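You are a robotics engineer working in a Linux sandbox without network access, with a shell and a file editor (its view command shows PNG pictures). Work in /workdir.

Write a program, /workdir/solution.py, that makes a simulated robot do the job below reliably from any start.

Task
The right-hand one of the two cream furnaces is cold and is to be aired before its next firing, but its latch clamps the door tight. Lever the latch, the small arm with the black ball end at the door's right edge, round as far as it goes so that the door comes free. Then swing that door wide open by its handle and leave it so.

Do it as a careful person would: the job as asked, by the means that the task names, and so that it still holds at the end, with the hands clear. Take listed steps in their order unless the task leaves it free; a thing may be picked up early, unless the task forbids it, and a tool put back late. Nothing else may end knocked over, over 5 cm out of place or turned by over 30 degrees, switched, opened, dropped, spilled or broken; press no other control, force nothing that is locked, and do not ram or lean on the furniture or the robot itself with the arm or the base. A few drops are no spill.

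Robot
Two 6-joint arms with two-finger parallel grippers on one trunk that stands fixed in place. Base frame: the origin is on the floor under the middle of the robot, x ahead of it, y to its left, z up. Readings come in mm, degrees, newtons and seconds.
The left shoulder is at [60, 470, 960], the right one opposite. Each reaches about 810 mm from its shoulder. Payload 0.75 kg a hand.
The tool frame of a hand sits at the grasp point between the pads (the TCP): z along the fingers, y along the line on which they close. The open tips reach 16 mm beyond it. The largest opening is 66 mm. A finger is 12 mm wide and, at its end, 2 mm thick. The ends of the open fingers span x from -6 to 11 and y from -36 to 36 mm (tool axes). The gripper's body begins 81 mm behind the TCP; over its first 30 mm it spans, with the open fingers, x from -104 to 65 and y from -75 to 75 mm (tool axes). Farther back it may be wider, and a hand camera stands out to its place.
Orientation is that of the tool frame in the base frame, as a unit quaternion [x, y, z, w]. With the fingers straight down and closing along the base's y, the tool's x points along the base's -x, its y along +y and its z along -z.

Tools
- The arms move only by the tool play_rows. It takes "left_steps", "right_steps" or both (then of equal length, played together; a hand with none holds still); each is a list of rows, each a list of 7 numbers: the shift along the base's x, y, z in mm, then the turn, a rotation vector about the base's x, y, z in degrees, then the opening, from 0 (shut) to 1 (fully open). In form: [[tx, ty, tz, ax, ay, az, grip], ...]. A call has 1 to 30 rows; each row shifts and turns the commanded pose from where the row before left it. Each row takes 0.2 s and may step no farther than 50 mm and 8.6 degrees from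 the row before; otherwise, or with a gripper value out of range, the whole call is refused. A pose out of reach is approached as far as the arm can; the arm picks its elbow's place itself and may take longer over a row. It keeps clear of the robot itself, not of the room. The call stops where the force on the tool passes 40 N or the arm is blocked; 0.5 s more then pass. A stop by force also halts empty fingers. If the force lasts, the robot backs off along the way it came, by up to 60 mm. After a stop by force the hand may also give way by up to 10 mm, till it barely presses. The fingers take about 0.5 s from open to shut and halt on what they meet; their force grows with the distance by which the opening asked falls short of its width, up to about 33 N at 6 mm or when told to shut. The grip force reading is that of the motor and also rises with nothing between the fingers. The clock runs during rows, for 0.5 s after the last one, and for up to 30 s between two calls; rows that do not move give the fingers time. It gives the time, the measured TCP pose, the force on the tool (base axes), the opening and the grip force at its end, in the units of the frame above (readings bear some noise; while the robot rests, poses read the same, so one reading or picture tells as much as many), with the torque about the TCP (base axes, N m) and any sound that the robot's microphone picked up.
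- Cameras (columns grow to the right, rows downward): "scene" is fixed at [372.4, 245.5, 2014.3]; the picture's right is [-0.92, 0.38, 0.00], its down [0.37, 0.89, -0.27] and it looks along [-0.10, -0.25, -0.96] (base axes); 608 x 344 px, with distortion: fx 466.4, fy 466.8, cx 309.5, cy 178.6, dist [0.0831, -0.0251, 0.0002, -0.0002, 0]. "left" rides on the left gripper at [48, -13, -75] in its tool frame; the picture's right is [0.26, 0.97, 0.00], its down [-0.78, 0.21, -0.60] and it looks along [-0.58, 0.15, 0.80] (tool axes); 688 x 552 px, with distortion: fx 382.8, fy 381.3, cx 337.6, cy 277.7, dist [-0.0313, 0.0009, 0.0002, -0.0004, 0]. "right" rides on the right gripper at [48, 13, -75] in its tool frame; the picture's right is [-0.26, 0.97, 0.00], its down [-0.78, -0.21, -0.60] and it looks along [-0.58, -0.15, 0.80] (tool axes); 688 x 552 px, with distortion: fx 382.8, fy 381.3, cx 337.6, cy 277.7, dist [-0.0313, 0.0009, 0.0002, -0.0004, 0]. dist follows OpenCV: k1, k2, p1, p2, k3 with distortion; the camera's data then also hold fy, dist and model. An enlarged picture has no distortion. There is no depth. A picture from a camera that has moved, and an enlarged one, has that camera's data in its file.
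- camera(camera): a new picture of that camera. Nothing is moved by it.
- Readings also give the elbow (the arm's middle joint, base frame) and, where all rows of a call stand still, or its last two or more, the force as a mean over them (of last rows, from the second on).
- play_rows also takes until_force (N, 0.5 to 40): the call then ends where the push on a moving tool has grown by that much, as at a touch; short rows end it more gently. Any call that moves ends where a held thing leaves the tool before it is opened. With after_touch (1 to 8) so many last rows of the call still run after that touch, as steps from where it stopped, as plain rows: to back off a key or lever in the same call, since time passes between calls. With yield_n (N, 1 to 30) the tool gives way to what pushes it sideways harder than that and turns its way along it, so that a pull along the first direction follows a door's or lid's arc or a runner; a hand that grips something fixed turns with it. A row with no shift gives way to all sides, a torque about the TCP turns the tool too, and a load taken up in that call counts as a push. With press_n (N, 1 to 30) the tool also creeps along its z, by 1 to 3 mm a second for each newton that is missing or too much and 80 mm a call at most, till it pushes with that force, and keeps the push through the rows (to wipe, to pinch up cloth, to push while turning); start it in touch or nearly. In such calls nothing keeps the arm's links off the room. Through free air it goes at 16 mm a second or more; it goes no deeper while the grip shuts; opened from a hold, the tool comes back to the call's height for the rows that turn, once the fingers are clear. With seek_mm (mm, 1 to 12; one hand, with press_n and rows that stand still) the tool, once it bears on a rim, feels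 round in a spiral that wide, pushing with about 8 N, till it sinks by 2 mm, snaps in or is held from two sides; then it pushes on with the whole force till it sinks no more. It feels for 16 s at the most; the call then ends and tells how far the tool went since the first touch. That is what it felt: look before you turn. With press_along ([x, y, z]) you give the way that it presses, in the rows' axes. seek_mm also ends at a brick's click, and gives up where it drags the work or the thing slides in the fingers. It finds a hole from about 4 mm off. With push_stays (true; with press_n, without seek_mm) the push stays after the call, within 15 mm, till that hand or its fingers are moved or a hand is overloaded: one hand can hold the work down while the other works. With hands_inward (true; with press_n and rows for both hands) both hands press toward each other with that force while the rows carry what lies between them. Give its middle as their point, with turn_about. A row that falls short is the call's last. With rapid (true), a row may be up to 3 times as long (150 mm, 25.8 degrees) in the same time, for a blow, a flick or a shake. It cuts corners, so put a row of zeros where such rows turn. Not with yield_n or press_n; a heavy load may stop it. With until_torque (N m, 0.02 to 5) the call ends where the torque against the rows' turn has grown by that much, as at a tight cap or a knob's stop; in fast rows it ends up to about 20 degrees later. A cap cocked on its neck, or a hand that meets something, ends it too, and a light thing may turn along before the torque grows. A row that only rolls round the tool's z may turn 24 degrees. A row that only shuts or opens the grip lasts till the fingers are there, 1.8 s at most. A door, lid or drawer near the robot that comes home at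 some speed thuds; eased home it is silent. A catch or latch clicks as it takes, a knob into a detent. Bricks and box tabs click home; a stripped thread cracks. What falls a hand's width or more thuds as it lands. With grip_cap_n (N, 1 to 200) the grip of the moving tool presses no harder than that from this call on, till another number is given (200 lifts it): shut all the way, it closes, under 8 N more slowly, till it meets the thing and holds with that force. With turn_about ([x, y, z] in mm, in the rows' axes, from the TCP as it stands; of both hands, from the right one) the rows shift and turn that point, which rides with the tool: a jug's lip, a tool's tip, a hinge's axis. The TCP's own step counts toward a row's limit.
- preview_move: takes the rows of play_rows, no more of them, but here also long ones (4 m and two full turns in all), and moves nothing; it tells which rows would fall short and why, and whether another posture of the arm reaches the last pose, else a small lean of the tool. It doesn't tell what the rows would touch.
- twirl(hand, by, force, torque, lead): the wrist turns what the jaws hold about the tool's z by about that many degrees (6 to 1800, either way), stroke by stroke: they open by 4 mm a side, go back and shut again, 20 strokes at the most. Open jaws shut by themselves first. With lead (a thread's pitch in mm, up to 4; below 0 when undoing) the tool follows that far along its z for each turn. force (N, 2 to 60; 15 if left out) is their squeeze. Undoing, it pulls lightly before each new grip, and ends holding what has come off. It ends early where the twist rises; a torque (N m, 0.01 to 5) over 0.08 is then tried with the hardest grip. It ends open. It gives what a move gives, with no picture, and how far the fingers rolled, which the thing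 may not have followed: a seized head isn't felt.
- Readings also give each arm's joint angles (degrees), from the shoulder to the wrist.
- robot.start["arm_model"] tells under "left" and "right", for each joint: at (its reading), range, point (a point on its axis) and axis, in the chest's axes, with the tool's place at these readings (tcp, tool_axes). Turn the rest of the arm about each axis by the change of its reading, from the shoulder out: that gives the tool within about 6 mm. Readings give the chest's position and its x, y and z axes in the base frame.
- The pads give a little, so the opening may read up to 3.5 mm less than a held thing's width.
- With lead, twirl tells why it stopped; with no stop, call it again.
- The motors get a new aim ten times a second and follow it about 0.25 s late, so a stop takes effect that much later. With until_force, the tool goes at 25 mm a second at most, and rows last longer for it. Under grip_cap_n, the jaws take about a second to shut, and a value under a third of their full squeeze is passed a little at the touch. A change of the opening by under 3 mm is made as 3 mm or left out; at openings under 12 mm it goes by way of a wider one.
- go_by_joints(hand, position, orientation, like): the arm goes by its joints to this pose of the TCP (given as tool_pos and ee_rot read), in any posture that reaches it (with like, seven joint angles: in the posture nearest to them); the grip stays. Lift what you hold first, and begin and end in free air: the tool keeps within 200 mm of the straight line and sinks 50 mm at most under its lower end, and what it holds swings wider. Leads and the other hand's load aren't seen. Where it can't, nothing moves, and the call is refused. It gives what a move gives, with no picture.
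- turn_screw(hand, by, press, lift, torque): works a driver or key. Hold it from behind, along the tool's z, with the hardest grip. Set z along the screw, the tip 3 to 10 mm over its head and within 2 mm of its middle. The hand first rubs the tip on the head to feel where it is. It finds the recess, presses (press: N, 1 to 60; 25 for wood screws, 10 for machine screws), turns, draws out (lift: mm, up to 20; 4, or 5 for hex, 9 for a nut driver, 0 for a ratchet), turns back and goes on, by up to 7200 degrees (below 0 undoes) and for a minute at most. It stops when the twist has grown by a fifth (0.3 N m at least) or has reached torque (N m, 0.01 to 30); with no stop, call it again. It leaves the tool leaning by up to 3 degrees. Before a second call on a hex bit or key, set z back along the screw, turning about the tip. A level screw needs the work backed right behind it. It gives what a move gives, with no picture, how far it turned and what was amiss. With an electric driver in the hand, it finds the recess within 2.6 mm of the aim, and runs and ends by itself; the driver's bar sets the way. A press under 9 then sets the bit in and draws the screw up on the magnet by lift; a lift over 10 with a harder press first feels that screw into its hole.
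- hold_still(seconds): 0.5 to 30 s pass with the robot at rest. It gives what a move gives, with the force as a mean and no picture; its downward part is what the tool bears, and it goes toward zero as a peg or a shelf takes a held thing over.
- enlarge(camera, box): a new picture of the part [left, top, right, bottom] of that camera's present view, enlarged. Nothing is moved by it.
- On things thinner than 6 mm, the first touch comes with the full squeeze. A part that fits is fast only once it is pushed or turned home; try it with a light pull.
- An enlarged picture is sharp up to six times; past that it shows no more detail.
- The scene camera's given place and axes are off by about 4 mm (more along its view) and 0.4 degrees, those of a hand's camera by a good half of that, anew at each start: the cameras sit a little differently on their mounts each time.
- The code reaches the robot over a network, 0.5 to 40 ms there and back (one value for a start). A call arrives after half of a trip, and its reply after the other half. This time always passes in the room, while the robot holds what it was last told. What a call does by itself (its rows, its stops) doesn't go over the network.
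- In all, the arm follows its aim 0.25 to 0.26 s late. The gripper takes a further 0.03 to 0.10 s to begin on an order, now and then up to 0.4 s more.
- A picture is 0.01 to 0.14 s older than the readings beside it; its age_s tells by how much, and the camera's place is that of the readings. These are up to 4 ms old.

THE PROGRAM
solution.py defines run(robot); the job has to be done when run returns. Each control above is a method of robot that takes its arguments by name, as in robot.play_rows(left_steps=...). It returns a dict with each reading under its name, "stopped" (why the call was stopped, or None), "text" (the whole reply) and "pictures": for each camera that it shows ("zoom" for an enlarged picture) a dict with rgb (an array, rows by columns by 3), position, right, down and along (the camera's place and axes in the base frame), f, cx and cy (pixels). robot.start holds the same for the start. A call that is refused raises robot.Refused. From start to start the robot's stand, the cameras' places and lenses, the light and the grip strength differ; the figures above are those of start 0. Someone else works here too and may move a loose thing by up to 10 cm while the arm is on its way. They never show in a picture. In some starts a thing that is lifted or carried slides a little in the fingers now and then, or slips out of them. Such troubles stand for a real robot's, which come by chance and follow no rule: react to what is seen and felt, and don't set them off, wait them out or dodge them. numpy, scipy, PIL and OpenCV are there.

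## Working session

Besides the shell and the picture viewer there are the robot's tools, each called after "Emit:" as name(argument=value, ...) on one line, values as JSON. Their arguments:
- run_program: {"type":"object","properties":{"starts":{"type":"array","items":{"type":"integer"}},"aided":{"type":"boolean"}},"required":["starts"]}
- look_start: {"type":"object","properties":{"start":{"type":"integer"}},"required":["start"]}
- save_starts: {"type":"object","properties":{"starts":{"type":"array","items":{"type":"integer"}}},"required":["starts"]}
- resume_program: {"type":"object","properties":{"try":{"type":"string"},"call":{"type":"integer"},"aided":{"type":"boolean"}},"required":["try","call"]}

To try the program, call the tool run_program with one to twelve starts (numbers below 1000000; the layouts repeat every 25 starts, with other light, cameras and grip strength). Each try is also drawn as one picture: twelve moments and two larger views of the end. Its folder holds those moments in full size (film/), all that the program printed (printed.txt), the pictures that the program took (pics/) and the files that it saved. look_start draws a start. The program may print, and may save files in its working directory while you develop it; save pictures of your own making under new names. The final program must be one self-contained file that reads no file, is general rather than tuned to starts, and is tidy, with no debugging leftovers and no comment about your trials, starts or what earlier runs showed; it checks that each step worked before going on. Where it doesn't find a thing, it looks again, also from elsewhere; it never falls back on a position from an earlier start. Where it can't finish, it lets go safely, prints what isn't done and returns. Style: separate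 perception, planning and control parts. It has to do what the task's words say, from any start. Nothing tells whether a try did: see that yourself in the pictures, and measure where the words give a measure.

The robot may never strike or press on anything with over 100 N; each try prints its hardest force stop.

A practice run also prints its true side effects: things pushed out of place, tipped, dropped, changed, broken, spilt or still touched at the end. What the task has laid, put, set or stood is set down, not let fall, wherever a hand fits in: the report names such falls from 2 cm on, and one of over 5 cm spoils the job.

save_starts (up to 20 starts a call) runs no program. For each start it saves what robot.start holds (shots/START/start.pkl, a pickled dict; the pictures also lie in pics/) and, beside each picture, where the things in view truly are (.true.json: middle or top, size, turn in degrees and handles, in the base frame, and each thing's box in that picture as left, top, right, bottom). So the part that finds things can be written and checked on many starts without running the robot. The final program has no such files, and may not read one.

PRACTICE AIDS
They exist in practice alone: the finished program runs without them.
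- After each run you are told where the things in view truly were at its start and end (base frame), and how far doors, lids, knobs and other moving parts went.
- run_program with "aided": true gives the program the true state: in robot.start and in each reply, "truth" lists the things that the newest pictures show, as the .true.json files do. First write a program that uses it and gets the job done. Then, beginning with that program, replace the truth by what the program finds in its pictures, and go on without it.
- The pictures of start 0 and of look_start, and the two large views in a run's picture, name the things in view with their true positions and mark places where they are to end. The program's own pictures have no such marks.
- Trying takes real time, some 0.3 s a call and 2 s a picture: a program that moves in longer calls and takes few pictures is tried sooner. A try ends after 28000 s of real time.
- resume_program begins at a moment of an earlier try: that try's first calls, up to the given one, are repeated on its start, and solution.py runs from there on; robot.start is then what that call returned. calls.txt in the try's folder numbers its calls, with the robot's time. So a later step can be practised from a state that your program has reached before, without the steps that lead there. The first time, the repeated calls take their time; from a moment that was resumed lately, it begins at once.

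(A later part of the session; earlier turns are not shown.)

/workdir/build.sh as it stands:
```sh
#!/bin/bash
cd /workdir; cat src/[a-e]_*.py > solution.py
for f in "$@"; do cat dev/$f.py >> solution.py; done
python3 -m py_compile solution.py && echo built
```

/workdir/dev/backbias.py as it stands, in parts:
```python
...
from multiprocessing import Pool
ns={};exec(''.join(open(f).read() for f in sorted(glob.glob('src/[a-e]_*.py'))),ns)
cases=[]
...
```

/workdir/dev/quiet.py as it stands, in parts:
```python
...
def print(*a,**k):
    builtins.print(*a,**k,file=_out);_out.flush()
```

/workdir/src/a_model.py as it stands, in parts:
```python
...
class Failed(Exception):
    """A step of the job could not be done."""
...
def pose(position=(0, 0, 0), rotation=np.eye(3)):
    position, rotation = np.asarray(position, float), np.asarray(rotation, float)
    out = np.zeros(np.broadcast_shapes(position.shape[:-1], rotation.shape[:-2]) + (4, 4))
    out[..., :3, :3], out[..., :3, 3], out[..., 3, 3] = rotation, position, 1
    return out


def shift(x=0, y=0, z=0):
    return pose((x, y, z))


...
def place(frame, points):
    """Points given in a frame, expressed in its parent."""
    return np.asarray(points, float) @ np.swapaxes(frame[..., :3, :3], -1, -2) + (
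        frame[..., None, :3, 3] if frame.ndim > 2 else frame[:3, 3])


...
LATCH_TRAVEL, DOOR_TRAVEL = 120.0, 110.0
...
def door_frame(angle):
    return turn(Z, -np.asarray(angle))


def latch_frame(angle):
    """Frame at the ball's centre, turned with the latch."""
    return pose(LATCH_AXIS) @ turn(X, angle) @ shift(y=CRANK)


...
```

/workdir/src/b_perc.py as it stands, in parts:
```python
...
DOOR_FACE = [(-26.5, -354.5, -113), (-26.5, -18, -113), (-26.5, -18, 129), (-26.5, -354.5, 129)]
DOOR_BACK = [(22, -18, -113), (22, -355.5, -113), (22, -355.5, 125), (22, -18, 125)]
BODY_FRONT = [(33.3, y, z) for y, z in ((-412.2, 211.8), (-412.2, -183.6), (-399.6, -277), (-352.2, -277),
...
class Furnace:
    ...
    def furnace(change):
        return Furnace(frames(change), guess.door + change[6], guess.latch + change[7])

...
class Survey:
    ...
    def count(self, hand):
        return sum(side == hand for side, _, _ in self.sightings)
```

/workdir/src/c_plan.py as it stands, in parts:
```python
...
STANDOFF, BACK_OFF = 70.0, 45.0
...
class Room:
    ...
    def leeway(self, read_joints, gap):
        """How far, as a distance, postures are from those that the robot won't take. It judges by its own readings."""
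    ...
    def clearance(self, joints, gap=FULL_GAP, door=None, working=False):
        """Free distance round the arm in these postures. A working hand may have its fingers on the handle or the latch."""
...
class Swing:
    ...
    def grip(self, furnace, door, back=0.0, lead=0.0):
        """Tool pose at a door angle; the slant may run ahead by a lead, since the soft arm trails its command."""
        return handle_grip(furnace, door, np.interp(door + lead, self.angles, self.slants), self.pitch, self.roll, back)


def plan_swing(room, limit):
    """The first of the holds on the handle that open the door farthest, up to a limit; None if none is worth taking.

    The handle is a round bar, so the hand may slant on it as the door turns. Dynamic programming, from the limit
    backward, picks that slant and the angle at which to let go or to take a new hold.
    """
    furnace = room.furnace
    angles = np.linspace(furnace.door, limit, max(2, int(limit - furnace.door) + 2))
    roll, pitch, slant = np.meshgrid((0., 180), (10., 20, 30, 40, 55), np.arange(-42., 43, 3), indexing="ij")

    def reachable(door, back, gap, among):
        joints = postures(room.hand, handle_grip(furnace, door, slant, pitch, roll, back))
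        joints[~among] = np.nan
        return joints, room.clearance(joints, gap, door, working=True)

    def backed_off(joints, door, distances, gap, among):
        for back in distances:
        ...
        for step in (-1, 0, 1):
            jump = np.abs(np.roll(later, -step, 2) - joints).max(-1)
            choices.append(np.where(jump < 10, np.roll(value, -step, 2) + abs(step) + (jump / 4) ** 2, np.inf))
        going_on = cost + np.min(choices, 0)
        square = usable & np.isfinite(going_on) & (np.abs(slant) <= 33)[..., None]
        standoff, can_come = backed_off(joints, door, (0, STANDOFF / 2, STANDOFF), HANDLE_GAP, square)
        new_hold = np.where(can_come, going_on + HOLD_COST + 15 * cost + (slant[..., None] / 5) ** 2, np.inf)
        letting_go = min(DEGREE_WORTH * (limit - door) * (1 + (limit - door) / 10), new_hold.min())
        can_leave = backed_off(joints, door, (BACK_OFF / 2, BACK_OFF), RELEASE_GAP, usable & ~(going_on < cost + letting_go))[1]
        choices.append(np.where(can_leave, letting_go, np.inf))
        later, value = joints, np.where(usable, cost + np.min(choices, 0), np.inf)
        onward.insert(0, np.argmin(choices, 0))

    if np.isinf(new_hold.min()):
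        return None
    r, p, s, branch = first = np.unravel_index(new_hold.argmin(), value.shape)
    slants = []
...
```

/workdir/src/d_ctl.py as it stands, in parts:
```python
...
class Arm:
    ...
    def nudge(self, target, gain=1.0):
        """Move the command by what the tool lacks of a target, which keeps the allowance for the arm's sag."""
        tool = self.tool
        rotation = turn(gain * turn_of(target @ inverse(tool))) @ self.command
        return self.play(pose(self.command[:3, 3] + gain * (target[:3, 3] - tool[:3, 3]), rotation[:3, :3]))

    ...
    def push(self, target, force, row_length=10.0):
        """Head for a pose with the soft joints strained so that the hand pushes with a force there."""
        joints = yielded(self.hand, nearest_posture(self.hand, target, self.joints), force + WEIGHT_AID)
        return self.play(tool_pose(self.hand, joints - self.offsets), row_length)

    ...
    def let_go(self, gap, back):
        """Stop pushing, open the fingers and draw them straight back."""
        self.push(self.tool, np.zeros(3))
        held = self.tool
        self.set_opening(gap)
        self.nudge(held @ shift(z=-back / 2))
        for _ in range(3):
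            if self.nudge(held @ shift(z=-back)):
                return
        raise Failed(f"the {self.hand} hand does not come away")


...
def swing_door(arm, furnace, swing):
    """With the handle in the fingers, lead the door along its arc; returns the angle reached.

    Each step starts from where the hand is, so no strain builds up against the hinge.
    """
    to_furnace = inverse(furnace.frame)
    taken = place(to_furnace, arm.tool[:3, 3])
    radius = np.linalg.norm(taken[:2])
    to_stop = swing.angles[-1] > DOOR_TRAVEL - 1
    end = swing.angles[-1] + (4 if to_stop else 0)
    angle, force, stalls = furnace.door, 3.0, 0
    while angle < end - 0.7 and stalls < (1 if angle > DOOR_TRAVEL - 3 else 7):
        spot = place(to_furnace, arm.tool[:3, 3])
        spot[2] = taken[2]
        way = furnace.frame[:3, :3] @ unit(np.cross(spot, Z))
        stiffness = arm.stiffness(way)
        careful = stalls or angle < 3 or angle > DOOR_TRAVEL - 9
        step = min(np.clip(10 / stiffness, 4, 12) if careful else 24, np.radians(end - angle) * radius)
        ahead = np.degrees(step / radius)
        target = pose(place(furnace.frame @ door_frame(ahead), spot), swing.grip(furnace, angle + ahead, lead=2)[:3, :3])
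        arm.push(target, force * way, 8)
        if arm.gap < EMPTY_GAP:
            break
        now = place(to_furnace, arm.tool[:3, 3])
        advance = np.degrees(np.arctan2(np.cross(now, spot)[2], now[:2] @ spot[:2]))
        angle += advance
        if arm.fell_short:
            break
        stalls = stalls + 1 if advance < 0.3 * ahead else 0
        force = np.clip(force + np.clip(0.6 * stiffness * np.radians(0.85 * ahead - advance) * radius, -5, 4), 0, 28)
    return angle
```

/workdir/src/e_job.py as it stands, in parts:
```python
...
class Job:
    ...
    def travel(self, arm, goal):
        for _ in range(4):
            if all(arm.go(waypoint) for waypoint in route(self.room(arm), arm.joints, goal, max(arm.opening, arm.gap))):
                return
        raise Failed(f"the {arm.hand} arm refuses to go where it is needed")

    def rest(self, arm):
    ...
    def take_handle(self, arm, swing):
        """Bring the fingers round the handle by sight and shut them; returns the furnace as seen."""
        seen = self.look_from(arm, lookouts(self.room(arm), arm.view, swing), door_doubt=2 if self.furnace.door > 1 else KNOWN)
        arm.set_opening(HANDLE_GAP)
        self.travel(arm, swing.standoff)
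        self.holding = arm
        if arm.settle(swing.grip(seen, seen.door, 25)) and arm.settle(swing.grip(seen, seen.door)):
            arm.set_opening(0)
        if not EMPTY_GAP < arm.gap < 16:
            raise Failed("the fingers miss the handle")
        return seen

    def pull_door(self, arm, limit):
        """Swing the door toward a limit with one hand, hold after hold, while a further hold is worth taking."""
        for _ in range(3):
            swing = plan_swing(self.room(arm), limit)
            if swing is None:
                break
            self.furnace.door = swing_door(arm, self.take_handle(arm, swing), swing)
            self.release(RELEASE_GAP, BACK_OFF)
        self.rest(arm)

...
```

```bash
cd /workdir && cp -r src /tmp/src_ctx6 && python3 - <<'EOF'
import re
def sub(f,a,b):
    s=open(f).read();assert s.count(a)==1,(f,a,s.count(a));open(f,'w').write(s.replace(a,b))
sub('src/b_perc.py','DOOR_BACK = [(22, -18, -113), (22, -355.5, -113), (22, -355.5, 125), (22, -18, 125)]','DOOR_BACK = [(27, -18, -113), (27, -355.5, -113), (27, -355.5, 127.5), (27, -18, 127.5)]')
sub('src/a_model.py','''def latch_frame(angle):''','''def door_turn(start, end):
    """The angle by which the door opens as it carries a point from start to end."""
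    return np.degrees(np.arctan2(np.cross(end, start)[2], end[:2] @ start[:2]))


def latch_frame(angle):''')
sub('src/d_ctl.py','''    Each step starts from where the hand is, so no strain builds up against the hinge.
    """''','''    Each step starts from where the hand is, so no strain builds up against the hinge. Where the arm's room ends
    the swing, the hand's own place on the arc counts, which is skewed a little from the door's angle.
    """''')
sub('src/d_ctl.py','''    to_stop = swing.angles[-1] > DOOR_TRAVEL - 1
    end = swing.angles[-1] + (4 if to_stop else 0)
    angle, force, stalls = furnace.door, 3.0, 0
    while angle < end - 0.7 and''','''    skew = door_turn(place(to_furnace, swing.grip(furnace, furnace.door)[:3, 3]), taken)
    end = DOOR_TRAVEL + 4 if swing.angles[-1] > DOOR_TRAVEL - 1 else swing.angles[-1] - skew
    angle, force, stalls = furnace.door, 3.0, 0
    while angle < end - 0.5 and''')
sub('src/d_ctl.py','''        target = pose(place(furnace.frame @ door_frame(ahead), spot), swing.grip(furnace, angle + ahead, lead=2)[:3, :3])
        arm.push(target, force * way, 8)''','''        wrist = swing.grip(furnace, angle + skew + ahead, lead=2)
        arm.push(pose(place(furnace.frame @ door_frame(ahead), spot), wrist[:3, :3]), force * way, 8)''')
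sub('src/d_ctl.py','''        now = place(to_furnace, arm.tool[:3, 3])
        advance = np.degrees(np.arctan2(np.cross(now, spot)[2], now[:2] @ spot[:2]))
''','''        advance = door_turn(spot, place(to_furnace, arm.tool[:3, 3]))
''')
sub('src/d_ctl.py','''        """Stop pushing, open the fingers and draw them straight back."""''','''        """Stop pushing, open the fingers and draw them straight back; a hand that is held up rises a little first."""''')
sub('src/d_ctl.py','''        for _ in range(3):
            if self.nudge(held @ shift(z=-back)):
                return
''','''        for _ in range(4):
            if self.nudge(held @ shift(z=-back)):
                return
            self.nudge(shift(z=8) @ self.tool)
''')
sub('src/e_job.py','''        """Bring the fingers round the handle by sight and shut them; returns the furnace as seen."""''','''        """Bring the fingers round the handle by sight and shut them."""''')
sub('src/e_job.py','''            raise Failed("the fingers miss the handle")
        return seen
''','''            raise Failed("the fingers miss the handle")
        self.furnace.door = seen.door
''')
sub('src/e_job.py','''            self.furnace.door = swing_door(arm, self.take_handle(arm, swing), swing)
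''','''            self.take_handle(arm, swing)
            self.furnace.door = swing_door(arm, self.furnace, swing)
''')
EOF
cat > dev/bind.py <<'EOF'
import glob,numpy as np,time
np.set_printoptions(precision=1,suppress=True,linewidth=200)
src=''.join(open(f).read() for f in sorted(glob.glob('src/[a-e]_*.py')))
def go(src,name):
    ns={};exec(src,ns);g=type('G',(),ns)
    out=[]
    for pos,yaw,off in (((398.2,288,1061.4),-.6,(-1.2,-.4,.5,6.7,-1.4,2.2)),((401.3,292,1065.2),-.6,(-1.9,-.7,.1,7.2,-1.4,1.4)),((387.4,292.2,1064.4),-.2,(1,.1,.1,-1.3,1.1,-.5)),((390.2,296.2,1067),.6,(-1.8,-.2,.2,2.3,1.7,-.3))):
        F=ns['Furnace'](ns['pose'](pos)@ns['turn'](ns['Z'],yaw),81,120)
        room=ns['Room']('left',F,ns['REST'],np.array(off),[])
        s=ns['plan_swing'](room,110)
        tool=s.grip(F,s.angles[-1]);q=ns['nearest_posture']('left',tool,np.array([0,-60,146,22,112,60 if s.roll else -130]))
        out.append(f'{s.angles[-1]:.0f} p{s.pitch:.0f} r{s.roll:.0f} s{s.slants[-1]:.0f} lee{room.leeway((q-off)[None],6)[0]:.0f} cl{room.clearance(q[None],6,s.angles[-1],True)[0]:.0f} q{(q-off).round()}')
    print(name,*out,sep='\n   ',flush=True)
go(src,'base')
go(src.replace('(10., 20, 30, 40, 55)','(10., 20, 30, 40, 47, 55, 62, 70)'),'pitches')
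go(src.replace('(BACK_OFF / 2, BACK_OFF)','(BACK_OFF / 2,)'),'halfback')
go(src.replace('np.meshgrid((0., 180)','np.meshgrid((0., 180, 170, 190, 10, -10)'),'rolls')
EOF
python3 dev/bind.py
```

```text
base
   96 p55 r180 s-39 lee10 cl10 q[  5. -52. 145.  20. 112.  50.]
   96 p55 r180 s-36 lee10 cl10 q[  3. -53. 145.  21. 112.  53.]
   98 p55 r180 s-33 lee18 cl12 q[-10. -57. 146.  25. 116.  46.]
   98 p55 r180 s-33 lee11 cl11 q[ -7. -56. 145.  22. 115.  46.]
pitches
   96 p55 r180 s-39 lee10 cl10 q[  5. -52. 145.  20. 112.  50.]
   96 p55 r180 s-36 lee10 cl10 q[  3. -53. 145.  21. 112.  53.]
   98 p47 r180 s-42 lee14 cl13 q[ -8. -48. 147.  26. 116.  37.]
   98 p55 r180 s-33 lee11 cl11 q[ -7. -56. 145.  22. 115.  46.]
halfback
   96 p55 r180 s-39 lee10 cl10 q[  5. -52. 145.  20. 112.  50.]
   96 p55 r180 s-36 lee10 cl10 q[  3. -53. 145.  21. 112.  53.]
   98 p55 r180 s-27 lee15 cl14 q[-17. -59. 147.  25. 117.  46.]
   98 p55 r180 s-33 lee11 cl11 q[ -7. -56. 145.  22. 115.  46.]
rolls
   96 p55 r180 s-39 lee10 cl10 q[  5. -52. 145.  20. 112.  50.]
   96 p55 r190 s-36 lee10 cl10 q[  3. -53. 145.  21. 112.  43.]
   98 p55 r190 s-33 lee18 cl13 q[-10. -57. 146.  25. 116.  36.]
   98 p55 r190 s-33 lee11 cl11 q[ -7. -56. 145.  22. 115.  36.]
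```

```bash
cd /workdir && ./build.sh hooks
```

```text
built
```

Emit:
run_program(starts=[42,44,67,69,40,33,49,7], aided=true)

```text
start 42: the program ran to its end; ended at 232 s after 193 calls; force stops 0; side effects: none; picture: runs/039_start42/film.png
truly, at the start (base frame, mm): right furnace latch middle [352.0, -81.0, 1066.0], turned to -0.0 degrees (shut 0.0, open 120.0); right furnace door middle [396.0, 108.0, 1073.0], turned to 0.0 degrees (shut 0.0, open 110.0); right furnace controller stop key middle [481.0, 175.0, 1342.0], slid to -0.0 (shut 0.0, open 3.0); right furnace controller start key middle [481.0, 208.0, 1342.0], slid to -0.0 (shut 0.0, open 3.0); right furnace controller heat dial middle [474.0, 65.0, 1366.0], turned to 0.0 degrees (shut 0.0, open 120.0); right furnace controller power switch middle [483.0, -35.0, 1367.0], turned to 24.0 degrees (shut 0.0, open 24.0); left furnace latch middle [352.0, 453.0, 1066.0], turned to -0.0 degrees (shut 0.0, open 120.0); right furnace controller middle [644.0, 100.0, 1360.0], turned -90.0 degrees
truly, at the end (base frame, mm): right furnace latch middle [352.0, -114.0, 1085.0], turned to 120.0 degrees (shut 0.0, open 120.0); right furnace door middle [209.0, 308.0, 1073.0], turned to 94.1 degrees (shut 0.0, open 110.0); left furnace latch middle [352.0, 453.0, 1066.0], turned to -0.0 degrees (shut 0.0, open 120.0); left furnace door middle [396.0, 642.0, 1073.0], turned to 0.0 degrees (shut 0.0, open 110.0)
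truly, parts that move: right furnace latch turns from 0 (shut) to 120 (open) degrees: -0 at the start, -0 to 120 on the way, 120 at the end; right furnace door turns from 0 (shut) to 110 (open) degrees: 0 at the start, 0 to 94.9 on the way, 94.1 at the end; right furnace controller stop key slides from 0 (shut) to 3 (open) mm: -0 at the start, -0 to -0 on the way, -0 at the end; right furnace controller start key slides from 0 (shut) to 3 (open) mm: -0 at the start, -0 to -0 on the way, -0 at the end; right furnace controller heat dial turns from 0 (shut) to 120 (open) degrees: 0 at the start, 0 to 0 on the way, 0 at the end; right furnace controller power switch turns from 0 (shut) to 24 (open) degrees: 24 at the start, 24 to 24 on the way, 24 at the end; left furnace latch turns from 0 (shut) to 120 (open) degrees: -0 at the start, -0 to -0 on the way, -0 at the end; left furnace door turns from 0 (shut) to 110 (open) degrees: 0 at the start, 0 to 0 on the way, 0 at the end
Done: the latch is at 120 degrees and the door stands open at 94.

start 44: the program ran to its end; ended at 240 s after 206 calls; force stops 5, the hardest at 40 N; side effects: none; picture: runs/039_start44/film.png
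truly, at the start (base frame, mm): right furnace latch middle [352.0, -81.0, 1066.0], turned to -0.0 degrees (shut 0.0, open 120.0); right furnace door middle [396.0, 108.0, 1073.0], turned to 0.0 degrees (shut 0.0, open 110.0); left furnace latch middle [352.0, 453.0, 1066.0], turned to -0.0 degrees (shut 0.0, open 120.0); left furnace door middle [396.0, 642.0, 1073.0], turned to 0.0 degrees (shut 0.0, open 110.0); left furnace controller power switch middle [483.0, 499.0, 1367.0], turned to 24.0 degrees (shut 0.0, open 24.0); left furnace controller heat dial middle [474.0, 599.0, 1366.0], turned to 0.0 degrees (shut 0.0, open 120.0); left furnace controller stop key middle [481.0, 709.0, 1342.0], slid to -0.0 (shut 0.0, open 3.0); right furnace controller start key middle [481.0, 208.0, 1342.0], slid to -0.0 (shut 0.0, open 3.0); right furnace controller stop key middle [481.0, 175.0, 1342.0], slid to -0.0 (shut 0.0, open 3.0); left furnace controller middle [644.0, 634.0, 1360.0], turned -90.0 degrees
truly, at the end (base frame, mm): right furnace latch middle [352.0, -114.0, 1085.0], turned to 120.0 degrees (shut 0.0, open 120.0); right furnace door middle [209.0, 311.0, 1073.0], turned to 94.9 degrees (shut 0.0, open 110.0); left furnace latch middle [352.0, 453.0, 1066.0], turned to -0.0 degrees (shut 0.0, open 120.0); left furnace door middle [396.0, 642.0, 1073.0], turned to 0.0 degrees (shut 0.0, open 110.0); left furnace controller power switch middle [483.0, 499.0, 1367.0], turned to 24.0 degrees (shut 0.0, open 24.0); left furnace controller heat dial middle [474.0, 599.0, 1366.0], turned to 0.0 degrees (shut 0.0, open 120.0); left furnace controller stop key middle [481.0, 709.0, 1342.0], slid to -0.0 (shut 0.0, open 3.0)
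truly, parts that move: right furnace latch turns from 0 (shut) to 120 (open) degrees: -0 at the start, -0 to 120 on the way, 120 at the end; right furnace door turns from 0 (shut) to 110 (open) degrees: 0 at the start, 0 to 95 on the way, 94.9 at the end; left furnace latch turns from 0 (shut) to 120 (open) degrees: -0 at the start, -0 to -0 on the way, -0 at the end; left furnace door turns from 0 (shut) to 110 (open) degrees: 0 at the start, 0 to 0 on the way, 0 at the end; left furnace controller power switch turns from 0 (shut) to 24 (open) degrees: 24 at the start, 24 to 24 on the way, 24 at the end; left furnace controller heat dial turns from 0 (shut) to 120 (open) degrees: 0 at the start, 0 to 0 on the way, 0 at the end; left furnace controller stop key slides from 0 (shut) to 3 (open) mm: -0 at the start, -0 to -0 on the way, -0 at the end; right furnace controller start key slides from 0 (shut) to 3 (open) mm: -0 at the start, -0 to -0 on the way, -0 at the end
Done: the latch is at 120 degrees and the door stands open at 95.

start 67: the program ran to its end; ended at 227 s after 192 calls; force stops 0; side effects: none; picture: runs/039_start67/film.png
truly, at the start (base frame, mm): right furnace latch middle [352.0, -81.0, 1066.0], turned to -0.0 degrees (shut 0.0, open 120.0); right furnace door middle [396.0, 108.0, 1073.0], turned to 0.0 degrees (shut 0.0, open 110.0); left furnace latch middle [352.0, 453.0, 1066.0], turned to -0.0 degrees (shut 0.0, open 120.0)
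truly, at the end (base frame, mm): right furnace latch middle [352.0, -114.0, 1085.0], turned to 120.0 degrees (shut 0.0, open 120.0); right furnace door middle [210.0, 313.0, 1073.0], turned to 95.6 degrees (shut 0.0, open 110.0); left furnace latch middle [352.0, 453.0, 1066.0], turned to -0.0 degrees (shut 0.0, open 120.0); left furnace door middle [396.0, 642.0, 1073.0], turned to 0.0 degrees (shut 0.0, open 110.0)
truly, parts that move: right furnace latch turns from 0 (shut) to 120 (open) degrees: -0 at the start, -0 to 120 on the way, 120 at the end; right furnace door turns from 0 (shut) to 110 (open) degrees: 0 at the start, 0 to 95.6 on the way, 95.6 at the end; left furnace latch turns from 0 (shut) to 120 (open) degrees: -0 at the start, -0 to -0 on the way, -0 at the end; left furnace door turns from 0 (shut) to 110 (open) degrees: 0 at the start, 0 to 0 on the way, 0 at the end; right furnace controller start key slides from 0 (shut) to 3 (open) mm: -0 at the start, -0 to -0 on the way, -0 at the end; right furnace controller stop key slides from 0 (shut) to 3 (open) mm: -0 at the start, -0 to -0 on the way, -0 at the end; right furnace controller power switch turns from 0 (shut) to 24 (open) degrees: 24 at the start, 24 to 24 on the way, 24 at the end; right furnace controller heat dial turns from 0 (shut) to 120 (open) degrees: 0 at the start, 0 to 0 on the way, 0 at the end
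Done: the latch is at 119 degrees and the door stands open at 96.

start 69: the program ran to its end; ended at 222 s after 187 calls; force stops 0; side effects: none; picture: runs/039_start69/film.png
truly, at the start (base frame, mm): right furnace latch middle [352.0, -81.0, 1066.0], turned to -0.0 degrees (shut 0.0, open 120.0); right furnace door middle [396.0, 108.0, 1073.0], turned to 0.0 degrees (shut 0.0, open 110.0); left furnace latch middle [352.0, 453.0, 1066.0], turned to -0.0 degrees (shut 0.0, open 120.0); left furnace door middle [396.0, 642.0, 1073.0], turned to 0.0 degrees (shut 0.0, open 110.0)
truly, at the end (base frame, mm): right furnace latch middle [352.0, -114.0, 1085.0], turned to 120.0 degrees (shut 0.0, open 120.0); right furnace door middle [211.0, 321.0, 1073.0], turned to 98.1 degrees (shut 0.0, open 110.0); left furnace latch middle [352.0, 453.0, 1066.0], turned to -0.0 degrees (shut 0.0, open 120.0); left furnace door middle [396.0, 642.0, 1073.0], turned to 0.0 degrees (shut 0.0, open 110.0)
truly, parts that move: right furnace latch turns from 0 (shut) to 120 (open) degrees: -0 at the start, -0 to 120 on the way, 120 at the end; right furnace door turns from 0 (shut) to 110 (open) degrees: 0 at the start, 0 to 98.2 on the way, 98.1 at the end; left furnace latch turns from 0 (shut) to 120 (open) degrees: -0 at the start, -0 to -0 on the way, -0 at the end; left furnace door turns from 0 (shut) to 110 (open) degrees: 0 at the start, 0 to 0 on the way, 0 at the end; right furnace controller start key slides from 0 (shut) to 3 (open) mm: -0 at the start, -0 to -0 on the way, -0 at the end; right furnace controller power switch turns from 0 (shut) to 24 (open) degrees: 24 at the start, 24 to 24 on the way, 24 at the end; right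 furnace controller heat dial turns from 0 (shut) to 120 (open) degrees: 0 at the start, 0 to 0 on the way, 0 at the end; left furnace controller start key slides from 0 (shut) to 3 (open) mm: -0 at the start, -0 to -0 on the way, -0 at the end
Done: the latch is at 120 degrees and the door stands open at 98.

start 40: the program ran to its end; ended at 222 s after 189 calls; force stops 0; side effects: none; picture: runs/039_start40/film.png
truly, at the start (base frame, mm): right furnace latch middle [352.0, -81.0, 1066.0], turned to -0.0 degrees (shut 0.0, open 120.0); right furnace door middle [396.0, 108.0, 1073.0], turned to 0.0 degrees (shut 0.0, open 110.0); left furnace latch middle [352.0, 453.0, 1066.0], turned to -0.0 degrees (shut 0.0, open 120.0); left furnace door middle [396.0, 642.0, 1073.0], turned to 0.0 degrees (shut 0.0, open 110.0); right furnace controller start key middle [481.0, 208.0, 1342.0], slid to -0.0 (shut 0.0, open 3.0); right furnace controller stop key middle [481.0, 175.0, 1342.0], slid to -0.0 (shut 0.0, open 3.0); left furnace controller middle [644.0, 634.0, 1360.0], turned -90.0 degrees
truly, at the end (base frame, mm): right furnace latch middle [352.0, -114.0, 1085.0], turned to 120.0 degrees (shut 0.0, open 120.0); right furnace door middle [210.0, 317.0, 1073.0], turned to 96.7 degrees (shut 0.0, open 110.0); left furnace latch middle [352.0, 453.0, 1066.0], turned to -0.0 degrees (shut 0.0, open 120.0); left furnace door middle [396.0, 642.0, 1073.0], turned to 0.0 degrees (shut 0.0, open 110.0)
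truly, parts that move: right furnace latch turns from 0 (shut) to 120 (open) degrees: -0 at the start, -0 to 120 on the way, 120 at the end; right furnace door turns from 0 (shut) to 110 (open) degrees: 0 at the start, 0 to 96.7 on the way, 96.7 at the end; left furnace latch turns from 0 (shut) to 120 (open) degrees: -0 at the start, -0 to -0 on the way, -0 at the end; left furnace door turns from 0 (shut) to 110 (open) degrees: 0 at the start, 0 to 0 on the way, 0 at the end; right furnace controller start key slides from 0 (shut) to 3 (open) mm: -0 at the start, -0 to -0 on the way, -0 at the end; right furnace controller stop key slides from 0 (shut) to 3 (open) mm: -0 at the start, -0 to -0 on the way, -0 at the end; right furnace controller heat dial turns from 0 (shut) to 120 (open) degrees: 0 at the start, 0 to 0 on the way, 0 at the end; right furnace controller power switch turns from 0 (shut) to 24 (open) degrees: 24 at the start, 24 to 24 on the way, 24 at the end
Done: the latch is at 120 degrees and the door stands open at 97.

start 33: the program ran to its end; ended at 201 s after 170 calls; force stops 0; side effects: none; picture: runs/039_start33/film.png
truly, at the start (base frame, mm): right furnace latch middle [352.0, -81.0, 1066.0], turned to -0.0 degrees (shut 0.0, open 120.0); right furnace door middle [396.0, 108.0, 1073.0], turned to 0.0 degrees (shut 0.0, open 110.0); right furnace controller stop key middle [481.0, 175.0, 1342.0], slid to -0.0 (shut 0.0, open 3.0); right furnace controller start key middle [481.0, 208.0, 1342.0], slid to -0.0 (shut 0.0, open 3.0); right furnace controller heat dial middle [474.0, 65.0, 1366.0], turned to 0.0 degrees (shut 0.0, open 120.0); right furnace controller power switch middle [483.0, -35.0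, 1367.0], turned to 24.0 degrees (shut 0.0, open 24.0); left furnace latch middle [352.0, 453.0, 1066.0], turned to -0.0 degrees (shut 0.0, open 120.0); right furnace controller middle [644.0, 100.0, 1360.0], turned -90.0 degrees
truly, at the end (base frame, mm): right furnace latch middle [352.0, -114.0, 1085.0], turned to 120.0 degrees (shut 0.0, open 120.0); right furnace door middle [210.0, 316.0, 1073.0], turned to 96.3 degrees (shut 0.0, open 110.0); left furnace latch middle [352.0, 453.0, 1066.0], turned to -0.0 degrees (shut 0.0, open 120.0); left furnace door middle [396.0, 642.0, 1073.0], turned to 0.0 degrees (shut 0.0, open 110.0); left furnace controller power switch middle [483.0, 499.0, 1367.0], turned to 24.0 degrees (shut 0.0, open 24.0)
truly, parts that move: right furnace latch turns from 0 (shut) to 120 (open) degrees: -0 at the start, -0 to 120 on the way, 120 at the end; right furnace door turns from 0 (shut) to 110 (open) degrees: 0 at the start, 0 to 96.3 on the way, 96.3 at the end; right furnace controller stop key slides from 0 (shut) to 3 (open) mm: -0 at the start, -0 to -0 on the way, -0 at the end; right furnace controller start key slides from 0 (shut) to 3 (open) mm: -0 at the start, -0 to -0 on the way, -0 at the end; right furnace controller heat dial turns from 0 (shut) to 120 (open) degrees: 0 at the start, 0 to 0 on the way, 0 at the end; right furnace controller power switch turns from 0 (shut) to 24 (open) degrees: 24 at the start, 24 to 24 on the way, 24 at the end; left furnace latch turns from 0 (shut) to 120 (open) degrees: -0 at the start, -0 to -0 on the way, -0 at the end; left furnace controller power switch turns from 0 (shut) to 24 (open) degrees: 24 at the start, 24 to 24 on the way, 24 at the end
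Done: the latch is at 120 degrees and the door stands open at 96.

start 49: the program ran to its end; ended at 219 s after 187 calls; force stops 0; side effects: none; picture: runs/039_start49/film.png
truly, at the start (base frame, mm): right furnace latch middle [352.0, -81.0, 1066.0], turned to -0.0 degrees (shut 0.0, open 120.0); right furnace door middle [396.0, 108.0, 1073.0], turned to 0.0 degrees (shut 0.0, open 110.0); left furnace latch middle [352.0, 453.0, 1066.0], turned to -0.0 degrees (shut 0.0, open 120.0); left furnace door middle [396.0, 642.0, 1073.0], turned to 0.0 degrees (shut 0.0, open 110.0); left furnace controller power switch middle [483.0, 499.0, 1367.0], turned to 24.0 degrees (shut 0.0, open 24.0); left furnace controller heat dial middle [474.0, 599.0, 1366.0], turned to 0.0 degrees (shut 0.0, open 120.0); left furnace controller stop key middle [481.0, 709.0, 1342.0], slid to -0.0 (shut 0.0, open 3.0); right furnace controller start key middle [481.0, 208.0, 1342.0], slid to -0.0 (shut 0.0, open 3.0); left furnace controller start key middle [481.0, 742.0, 1342.0], slid to -0.0 (shut 0.0, open 3.0); right furnace controller stop key middle [481.0, 175.0, 1342.0], slid to -0.0 (shut 0.0, open 3.0); left furnace controller middle [644.0, 634.0, 1360.0], turned -90.0 degrees
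truly, at the end (base frame, mm): right furnace latch middle [352.0, -114.0, 1085.0], turned to 120.0 degrees (shut 0.0, open 120.0); right furnace door middle [210.0, 320.0, 1073.0], turned to 97.5 degrees (shut 0.0, open 110.0); left furnace latch middle [352.0, 453.0, 1066.0], turned to -0.0 degrees (shut 0.0, open 120.0); left furnace door middle [396.0, 642.0, 1073.0], turned to 0.0 degrees (shut 0.0, open 110.0); left furnace controller power switch middle [483.0, 499.0, 1367.0], turned to 24.0 degrees (shut 0.0, open 24.0); left furnace controller heat dial middle [474.0, 599.0, 1366.0], turned to 0.0 degrees (shut 0.0, open 120.0); left furnace controller stop key middle [481.0, 709.0, 1342.0], slid to -0.0 (shut 0.0, open 3.0)
truly, parts that move: right furnace latch turns from 0 (shut) to 120 (open) degrees: -0 at the start, -0 to 120 on the way, 120 at the end; right furnace door turns from 0 (shut) to 110 (open) degrees: 0 at the start, 0 to 97.5 on the way, 97.5 at the end; left furnace latch turns from 0 (shut) to 120 (open) degrees: -0 at the start, -0 to -0 on the way, -0 at the end; left furnace door turns from 0 (shut) to 110 (open) degrees: 0 at the start, 0 to 0 on the way, 0 at the end; left furnace controller power switch turns from 0 (shut) to 24 (open) degrees: 24 at the start, 24 to 24 on the way, 24 at the end; left furnace controller heat dial turns from 0 (shut) to 120 (open) degrees: 0 at the start, 0 to 0 on the way, 0 at the end; left furnace controller stop key slides from 0 (shut) to 3 (open) mm: -0 at the start, -0 to -0 on the way, -0 at the end; right furnace controller start key slides from 0 (shut) to 3 (open) mm: -0 at the start, -0 to -0 on the way, -0 at the end
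Done: the latch is at 120 degrees and the door stands open at 98.

start 7: the program ran to its end; ended at 202 s after 171 calls; force stops 0; side effects: none; picture: runs/039_start7/film.png
truly, at the start (base frame, mm): right furnace latch middle [502.0, -131.0, 1066.0], turned to -0.0 degrees (shut 0.0, open 120.0); right furnace door middle [546.0, 58.0, 1073.0], turned to 0.0 degrees (shut 0.0, open 110.0); left furnace latch middle [502.0, 403.0, 1066.0], turned to -0.0 degrees (shut 0.0, open 120.0); left furnace door middle [546.0, 592.0, 1073.0], turned to 0.0 degrees (shut 0.0, open 110.0)
truly, at the end (base frame, mm): right furnace latch middle [502.0, -164.0, 1085.0], turned to 120.0 degrees (shut 0.0, open 120.0); right furnace door middle [370.0, 309.0, 1073.0], turned to 110.0 degrees (shut 0.0, open 110.0); left furnace latch middle [502.0, 403.0, 1066.0], turned to -0.0 degrees (shut 0.0, open 120.0); left furnace door middle [546.0, 592.0, 1073.0], turned to 0.0 degrees (shut 0.0, open 110.0)
truly, parts that move: right furnace latch turns from 0 (shut) to 120 (open) degrees: -0 at the start, -0 to 120 on the way, 120 at the end; right furnace door turns from 0 (shut) to 110 (open) degrees: 0 at the start, 0 to 110 on the way, 110 at the end; left furnace latch turns from 0 (shut) to 120 (open) degrees: -0 at the start, -0 to -0 on the way, -0 at the end; left furnace door turns from 0 (shut) to 110 (open) degrees: 0 at the start, 0 to 0 on the way, 0 at the end; left furnace controller heat dial turns from 0 (shut) to 120 (open) degrees: 0 at the start, 0 to 0 on the way, 0 at the end; left furnace controller power switch turns from 0 (shut) to 24 (open) degrees: 24 at the start, 24 to 24 on the way, 24 at the end; left furnace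 controller stop key slides from 0 (shut) to 3 (open) mm: -0 at the start, -0 to -0 on the way, -0 at the end; left furnace controller start key slides from 0 (shut) to 3 (open) mm: -0 at the start, -0 to -0 on the way, -0 at the end
Done: the latch is at 120 degrees and the door stands open at 110.
```

```bash
cd /workdir; python3 dev/sum.py runs/039_start{42,44,67,69,40,33} | grep -v "hold right" | cut -c1-330; awk '/>> take_handle/{n++} n>=3' runs/039_start42/out.txt | cut -c1-260 | sed -n '1,40p' | grep -v "^>>" | sed -n '5,28p'
```

```text
039_start42 #1 m.94 e8 #2 m.96 e71 #3 m.84 e11 #4 m.90 e5 gap33.2 [18 pushes max 15 -> L120.0 D0.0] #6 m.90 e2 l120.1(g127.6) 
  hold left  27.5, 82.2,  40.0,  0.0,  3., 33. #9 m.80 e3 d27.6(g27.5) gap7.8 [16 pushes max 3 -> L120.0 D83.4] 
  hold left  82.9, 95.5,  55.0,  180.0,  -18., -33. #11 m.86 e8 d82.7(g82.9) gap7.8 [11 pushes max 25 -> L120.0 D94.2] SHORT #13 m.92 e4 d94.0(g94.2)
039_start44 #1 m.93 e36 #2 m.89 e13 #3 m.87 e19 #4 m.93 e12 gap33.5 STOP40 STOP40 STOP40 STOP40 STOP40 [14 pushes max 30 -> L58.5 D0.0] #6 m.89 e3 l58.2(g54.6) #7 m.89 e2 gap33.5 [9 pushes max 21 -> L96.5 D0.0] #9 m.90 e1 l97.9(g95.8) #10 m.86 e5 gap33.5 [8 pushes max 20 -> L120.0 D0.0] #12 m.90 e2 l119.8(g121.0) 
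  hold left  27.8, 97.1,  40.0,  0.0,  -6., -42. #15 m.76 e3 d27.2(g27.8) door 27.6>27.2@190.2 gap7.8 SHORT [20 pushes max 3 -> L120.0 D95.0] #17 m.93 e7 d94.8(g95.6)
039_start67 #1 m.94 e5 #2 m.94 e63 #3 m.86 e6 #4 m.90 e4 gap32.4 [19 pushes max 17 -> L120.0 D0.0] #6 m.91 e2 l119.3(g121.3) 
  hold left  27.8, 81.3,  40.0,  0.0,  3., 27. #9 m.74 e3 d27.3(g27.8) gap7.4 [16 pushes max 3 -> L120.0 D82.6] 
  hold left  80.8, 96.4,  55.0,  180.0,  -18., -36. #11 m.84 e8 d81.6(g80.8) gap7.8 SHORT [5 pushes max 3 -> L120.0 D95.6] STOPSTOP stopped in row 2 (left hand): the arm was blocked (arm  #13 m.93 e11 d96.2(g94.4)
039_start69 #1 m.94 e11 #2 m.86 e7 #3 m.86 e19 #4 m.92 e8 gap33.3 [20 pushes max 18 -> L120.0 D0.0] #6 m.91 e3 l120.2(g125.5) 
  hold left  27.7, 82.2,  40.0,  0.0,  3., 33. #9 m.78 e4 d26.8(g27.7) door 27.7>27.4@151.1 gap7.8 [17 pushes max 3 -> L120.0 D82.3] 
  hold left  81.8, 98.3,  55.0,  180.0,  -21., -33. #11 m.85 e2 d82.1(g81.8) gap8.2 [6 pushes max 3 -> L120.0 D98.1] #13 m.93 e1 d98.4(g98.4)
039_start40 #1 m.93 e2 #2 m.90 e27 #3 m.86 e18 #4 m.92 e7 gap31.9 [20 pushes max 20 -> L120.0 D0.0] #6 m.88 e4 l119.5(g121.7) 
  hold left  28., 82.3,  40.0,  0.0,  3., 33. #9 m.79 e4 d28.4(g28.0) door 28.5>28.0@151.5 gap7.7 [17 pushes max 3 -> L120.0 D82.7] 
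  hold left  82.9, 96.4,  55.0,  180.0,  -21., -39. #11 m.80 e8 d82.2(g82.9) gap8.4 [7 pushes max 7 -> L120.0 D96.7] #13 m.90 e8 d97.1(g96.2)
039_start33 #1 m.93 e21 #2 m.85 e36 #3 m.88 e4 #4 m.89 e23 gap33.3 [22 pushes max 21 -> L120.0 D0.0] #6 m.88 e3 l120.0(g129.3) 
  hold left  28., 97.1,  40.0,  0.0,  -6., -42. #9 m.81 e3 d28.1(g28.0) gap7.8 SHORT [20 pushes max 3 -> L120.0 D96.3] #11 m.87 e8 d96.5(g95.2)
FIT 11 match 0.86 door 82.7 latch 120.1 guess 82.9 120.1 dhandle [ 5.2  4.3 -3.9] drot [1.8 0.1 2.3] at [ 405.3  307.6 1059.1]
  l  t 186.4 p [  59.9  371.6 1099.5] lag [ 0.1 -0.8  3.7] F [-0.9, -2.3, 0.4] gap 44.0 q [ 87. -72. 131.  -5.  89.  85.] L 120.0 D 83.4 
  l  t 187.9 p [  56.8  371.4 1074.5] lag [-0.6 -1.3 -1.5] F [-3.9, 4.5, 2.0] gap 44.0 q [ 56. -70. 134.  10.  95.  97.] L 120.0 D 83.4 
  l  t 189.3 p [  66.8  348.4 1070.8] lag [ 2.  -1.1 -0.5] F [-5.6, 0.3, 2.4] gap 44.0 q [ 20. -66. 137.  28. 103. 104.] L 120.0 D 83.4 
  l  t 190.8 p [  62.3  328.7 1030. ] lag [ 1.  -1.  -1.1] F [-3.1, 7.2, 4.1] gap 44.0 q [ 49. -64. 144.  21.  84. 130.] L 120.0 D 83.4 
  l  t 191.6 p [  65.8  327.4 1027.7] lag [ 1.  -1.6  0.3] F [0.1, 5.5, 2.7] gap 44.0 q [ 54. -64. 144.  18.  81. 133.] L 120.0 D 83.4 
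  l  t 192.3 p [  67.3  326.3 1027.8] lag [ 1.2 -1.9  1.8] F [0.0, 4.0, -1.6] gap 44.0 q [ 56. -64. 144.  17.  80. 134.] L 120.0 D 83.4 
  l  t 193.0 p [  68.1  325.  1027.7] lag [ 1.1 -1.2  3.6] F [2.4, 2.1, -1.9] gap 44.0 q [ 56. -64. 144.  16.  79. 134.] L 120.0 D 83.4 
  l  t 194.3 p [  64.9  314.5 1013.2] lag [ 1.4 -1.7 -1.3] F [-0.3, 7.9, 4.7] gap 44.0 q [ 66. -64. 147.  13.  71. 142.] L 120.0 D 83.4 
  l  t 195.0 p [  67.2  311.7 1010.5] lag [ 0.4 -1.3 -1.8] F [-0.9, 7.8, 5.6] gap 44.0 q [ 65. -63. 148.  13.  70. 141.] L 120.0 D 83.4 
  l  t 196.6 p [  62.1  311.4 1009.5] lag [ 5.4 -0.8 -0.5] F [-7.3, 6.0, 6.9] gap 7.8 q [ 66. -63. 148.  14.  70. 141.] L 120.0 D 83.2 
  l push3.0 t 198.3 p [  63.4  335.5 1008.9] lag [ 1.1 -0.2  1.6] F [-2.3, -5.8, 4.8] gap 7.8 q [ 36. -66. 149.  26.  88. 108.] L 120.0 D 87.2 
  l push0.0 t 199.7 p [  67.2  356.7 1009.8] lag [0.1 2.  1.2] F [-2.2, -3.8, -0.9] gap 8.0 q [ 12. -62. 148.  27. 105.  76.] L 120.0 D 91.0 
  l push0.0 t 200.9 p [  72.6  375.7 1010. ] lag [0.3 4.1 1. ] F [-2.3, -6.4, 0.5] gap 8.0 q [  2. -56. 147.  23. 111.  57.] L 120.0 D 94.5 
  l push1.3 t 201.7 p [  72.9  376.4 1010. ] lag [1.2 4.6 0.9] F [-3.5, -4.5, 0.3] gap 7.8 q [  2. -56. 147.  23. 111.  57.] L 120.0 D 94.7 
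  l push5.3 t 202.4 p [  73.2  377.3 1010.1] lag [1.4 4.3 0.2] F [-6.3, -4.7, 3.9] gap 7.8 q [  2. -56. 147.  22. 111.  56.] L 120.0 D 94.8 
  l push9.3 t 203.2 p [  73.2  377.3 1010.1] lag [ 1.9  6.2 -0.1] F [-6.5, -4.5, 5.1] gap 7.8 q [  2. -56. 147.  22. 111.  56.] L 120.0 D 94.8 
  l push13.3 t 203.9 p [  73.2  377.4 1010.1] lag [ 2.3  7.4 -0.5] F [-5.3, -3.8, 4.0] gap 7.8 q [  2. -56. 147.  22. 111.  56.] L 120.0 D 94.8 
  l push17.3 t 204.7 p [  73.2  377.4 1010.1] lag [ 2.6  8.7 -0.9] F [-6.6, -4.5, 4.1] gap 7.8 q [  2. -56. 147.  22. 111.  56.] L 120.0 D 94.8 
  l push21.3 t 205.4 p [  73.2  377.4 1010.1] lag [ 3.  10.  -1.2] F [-6.0, -5.1, 5.2] gap 7.8 q [  2. -56. 147.  22. 111.  56.] L 120.0 D 94.8 
  l push25.3 t 206.2 p [  73.3  377.7 1010.1] lag [ 3.2 11.  -1.6] F [-2.7, -4.9, 3.9] gap 7.8 q [  2. -56. 147.  22. 111.  56.] L 120.0 D 94.9 
HELD 12
  l push0.0 t 207.2 p [  72.6  373.1 1009.6] lag [0.6 4.1 2.1] F [12.3, 4.0, -1.5] gap 7.8 q [  3. -56. 147.  24. 111.  59.] L 120.0 D 94.2 
  l  t 208.7 p [  71.   369.9 1012.1] lag [ 2.2  7.5 -0. ] F [6.2, -3.0, -0.4] gap 19.8 q [  3. -56. 147.  25. 111.  58.] L 120.0 D 94.1 
```

```bash
cd /workdir && for s in 44 33 67; do echo == $s; grep -B2 -A1 "TEXT STOP" runs/039_start$s/out.txt | cut -c1-220; grep "<< pull_door" runs/039_start$s/out.txt | tail -1 | cut -c1-150; done; echo; awk '/>> take_handle/{n++} n>=3' runs/039_start42/out.txt | cut -c1-260 | grep -A7 HELD
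```

```text
== 44
  l push0.0 t 211.7 p [  60.7  364.6 1008.6] lag [1.  3.4 0.5] F [-3.7, -5.8, 2.8] gap 8.0 q [  -4.  -48.  151.   37.  113. -134.] L 120.0 D 92.3 
  l push0.9 t 212.8 p [  64.1  379.6 1008.6] lag [2.2 8.1 0.3] F [-5.0, -4.3, 5.9] gap 8.0 q [  -8.  -46.  150.   32.  115. -141.] L 120.0 D 94.8 
     TEXT STOP ["left hand out of reach, approached as far as the arm can: row 3 (row 3: the arm would meet the robot's body; short by 6.0 mm and 1.0 degrees)"]
>> release 20.0 45.0
<< pull_door [ 388.7  293.9 1064.6] [ 0.  0. -0.] 95.59976469113099 119.8062718758567 {'left': array([ 0.6,  0.2,  0. , -1.4,  1.2, -0.5]), 'right': a
== 33
  l push0.0 t 173.0 p [  64.1  370.8 1009.8] lag [0.2 2.8 2.5] F [-2.5, -7.1, -0.8] gap 7.8 q [  -6.  -48.  151.   35.  114. -135.] L 120.0 D 93.4 
  l push0.0 t 174.1 p [  68.   387.  1009.8] lag [1.3 6.9 2.3] F [-2.5, -7.4, -0.1] gap 7.8 q [ -11.  -45.  150.   30.  117. -143.] L 120.0 D 96.2 
     TEXT STOP ["left hand out of reach, approached as far as the arm can: row 3 (row 3: the arm would meet the robot's body; short by 4.0 mm and 1.0 degrees)"]
>> release 20.0 45.0
<< pull_door [ 398.2  306.7 1067. ] [0.  0.  1.2] 95.24889841177946 119.97368600699963 {'left': array([-0.8,  0.1,  0.2, -2. ,  0.9, -0.8]), 'right': 
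== 67
  l push0.0 t 200.7 p [  68.4  368.  1007. ] lag [0.4 3.  0.2] F [-5.0, -3.9, 5.8] gap 9.8 q [  8. -57. 148.  25. 108.  62.] L 120.0 D 93.9 
  l push0.0 t 201.7 p [  70.9  376.8 1007.5] lag [1.8 8.3 0.4] F [-2.8, -5.4, 6.7] gap 9.4 q [  4. -55. 147.  23. 111.  56.] L 120.0 D 95.5 
     TEXT STOP ["left hand out of reach, approached as far as the arm can: row 2 (row 2: the arm would meet the robot's body; short by 6.0 mm and 2.0 degrees)"]
>> release 20.0 45.0
<< pull_door [ 402.5  286.3 1061.9] [ 0.   0.  -0.9] 94.42439125305262 119.31857367188508 {'left': array([-1.4, -0.4,  0.2,  6.7, -1.3,  1.8]), 'right

HELD 12
  l push0.0 t 207.2 p [  72.6  373.1 1009.6] lag [0.6 4.1 2.1] F [12.3, 4.0, -1.5] gap 7.8 q [  3. -56. 147.  24. 111.  59.] L 120.0 D 94.2 
  l  t 208.7 p [  71.   369.9 1012.1] lag [ 2.2  7.5 -0. ] F [6.2, -3.0, -0.4] gap 19.8 q [  3. -56. 147.  25. 111.  58.] L 120.0 D 94.1 
  l  t 209.9 p [  76.9  380.3 1022. ] lag [ 6.9 11.6  4.5] F [-8.3, -4.1, -8.7] gap 19.8 q [ -3. -56. 145.  22. 114.  54.] L 120.0 D 94.1 
     TEXT STOP ["left hand out of reach, approached as far as the arm can: row 3 (row 3: the arm would meet the robot's body; short by 5.0 mm and 0.0 degrees)"]
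  l  t 211.2 p [  89.7  395.6 1044.5] lag [-0.3  0.2 -0.2] F [-7.4, -3.0, -8.9] gap 19.8 q [-10. -51. 139.  19. 119.  48.] L 120.0 D 94.1 
>> rest left
  l  t 212.9 p [ 172.6  469.5 1128.9] lag [4.  0.4 3.1] F [-6.4, 1.4, -8.0] gap 19.8 q [  2. -45. 112.  -7. 112.  -1.] L 120.0 D 94.1 
```

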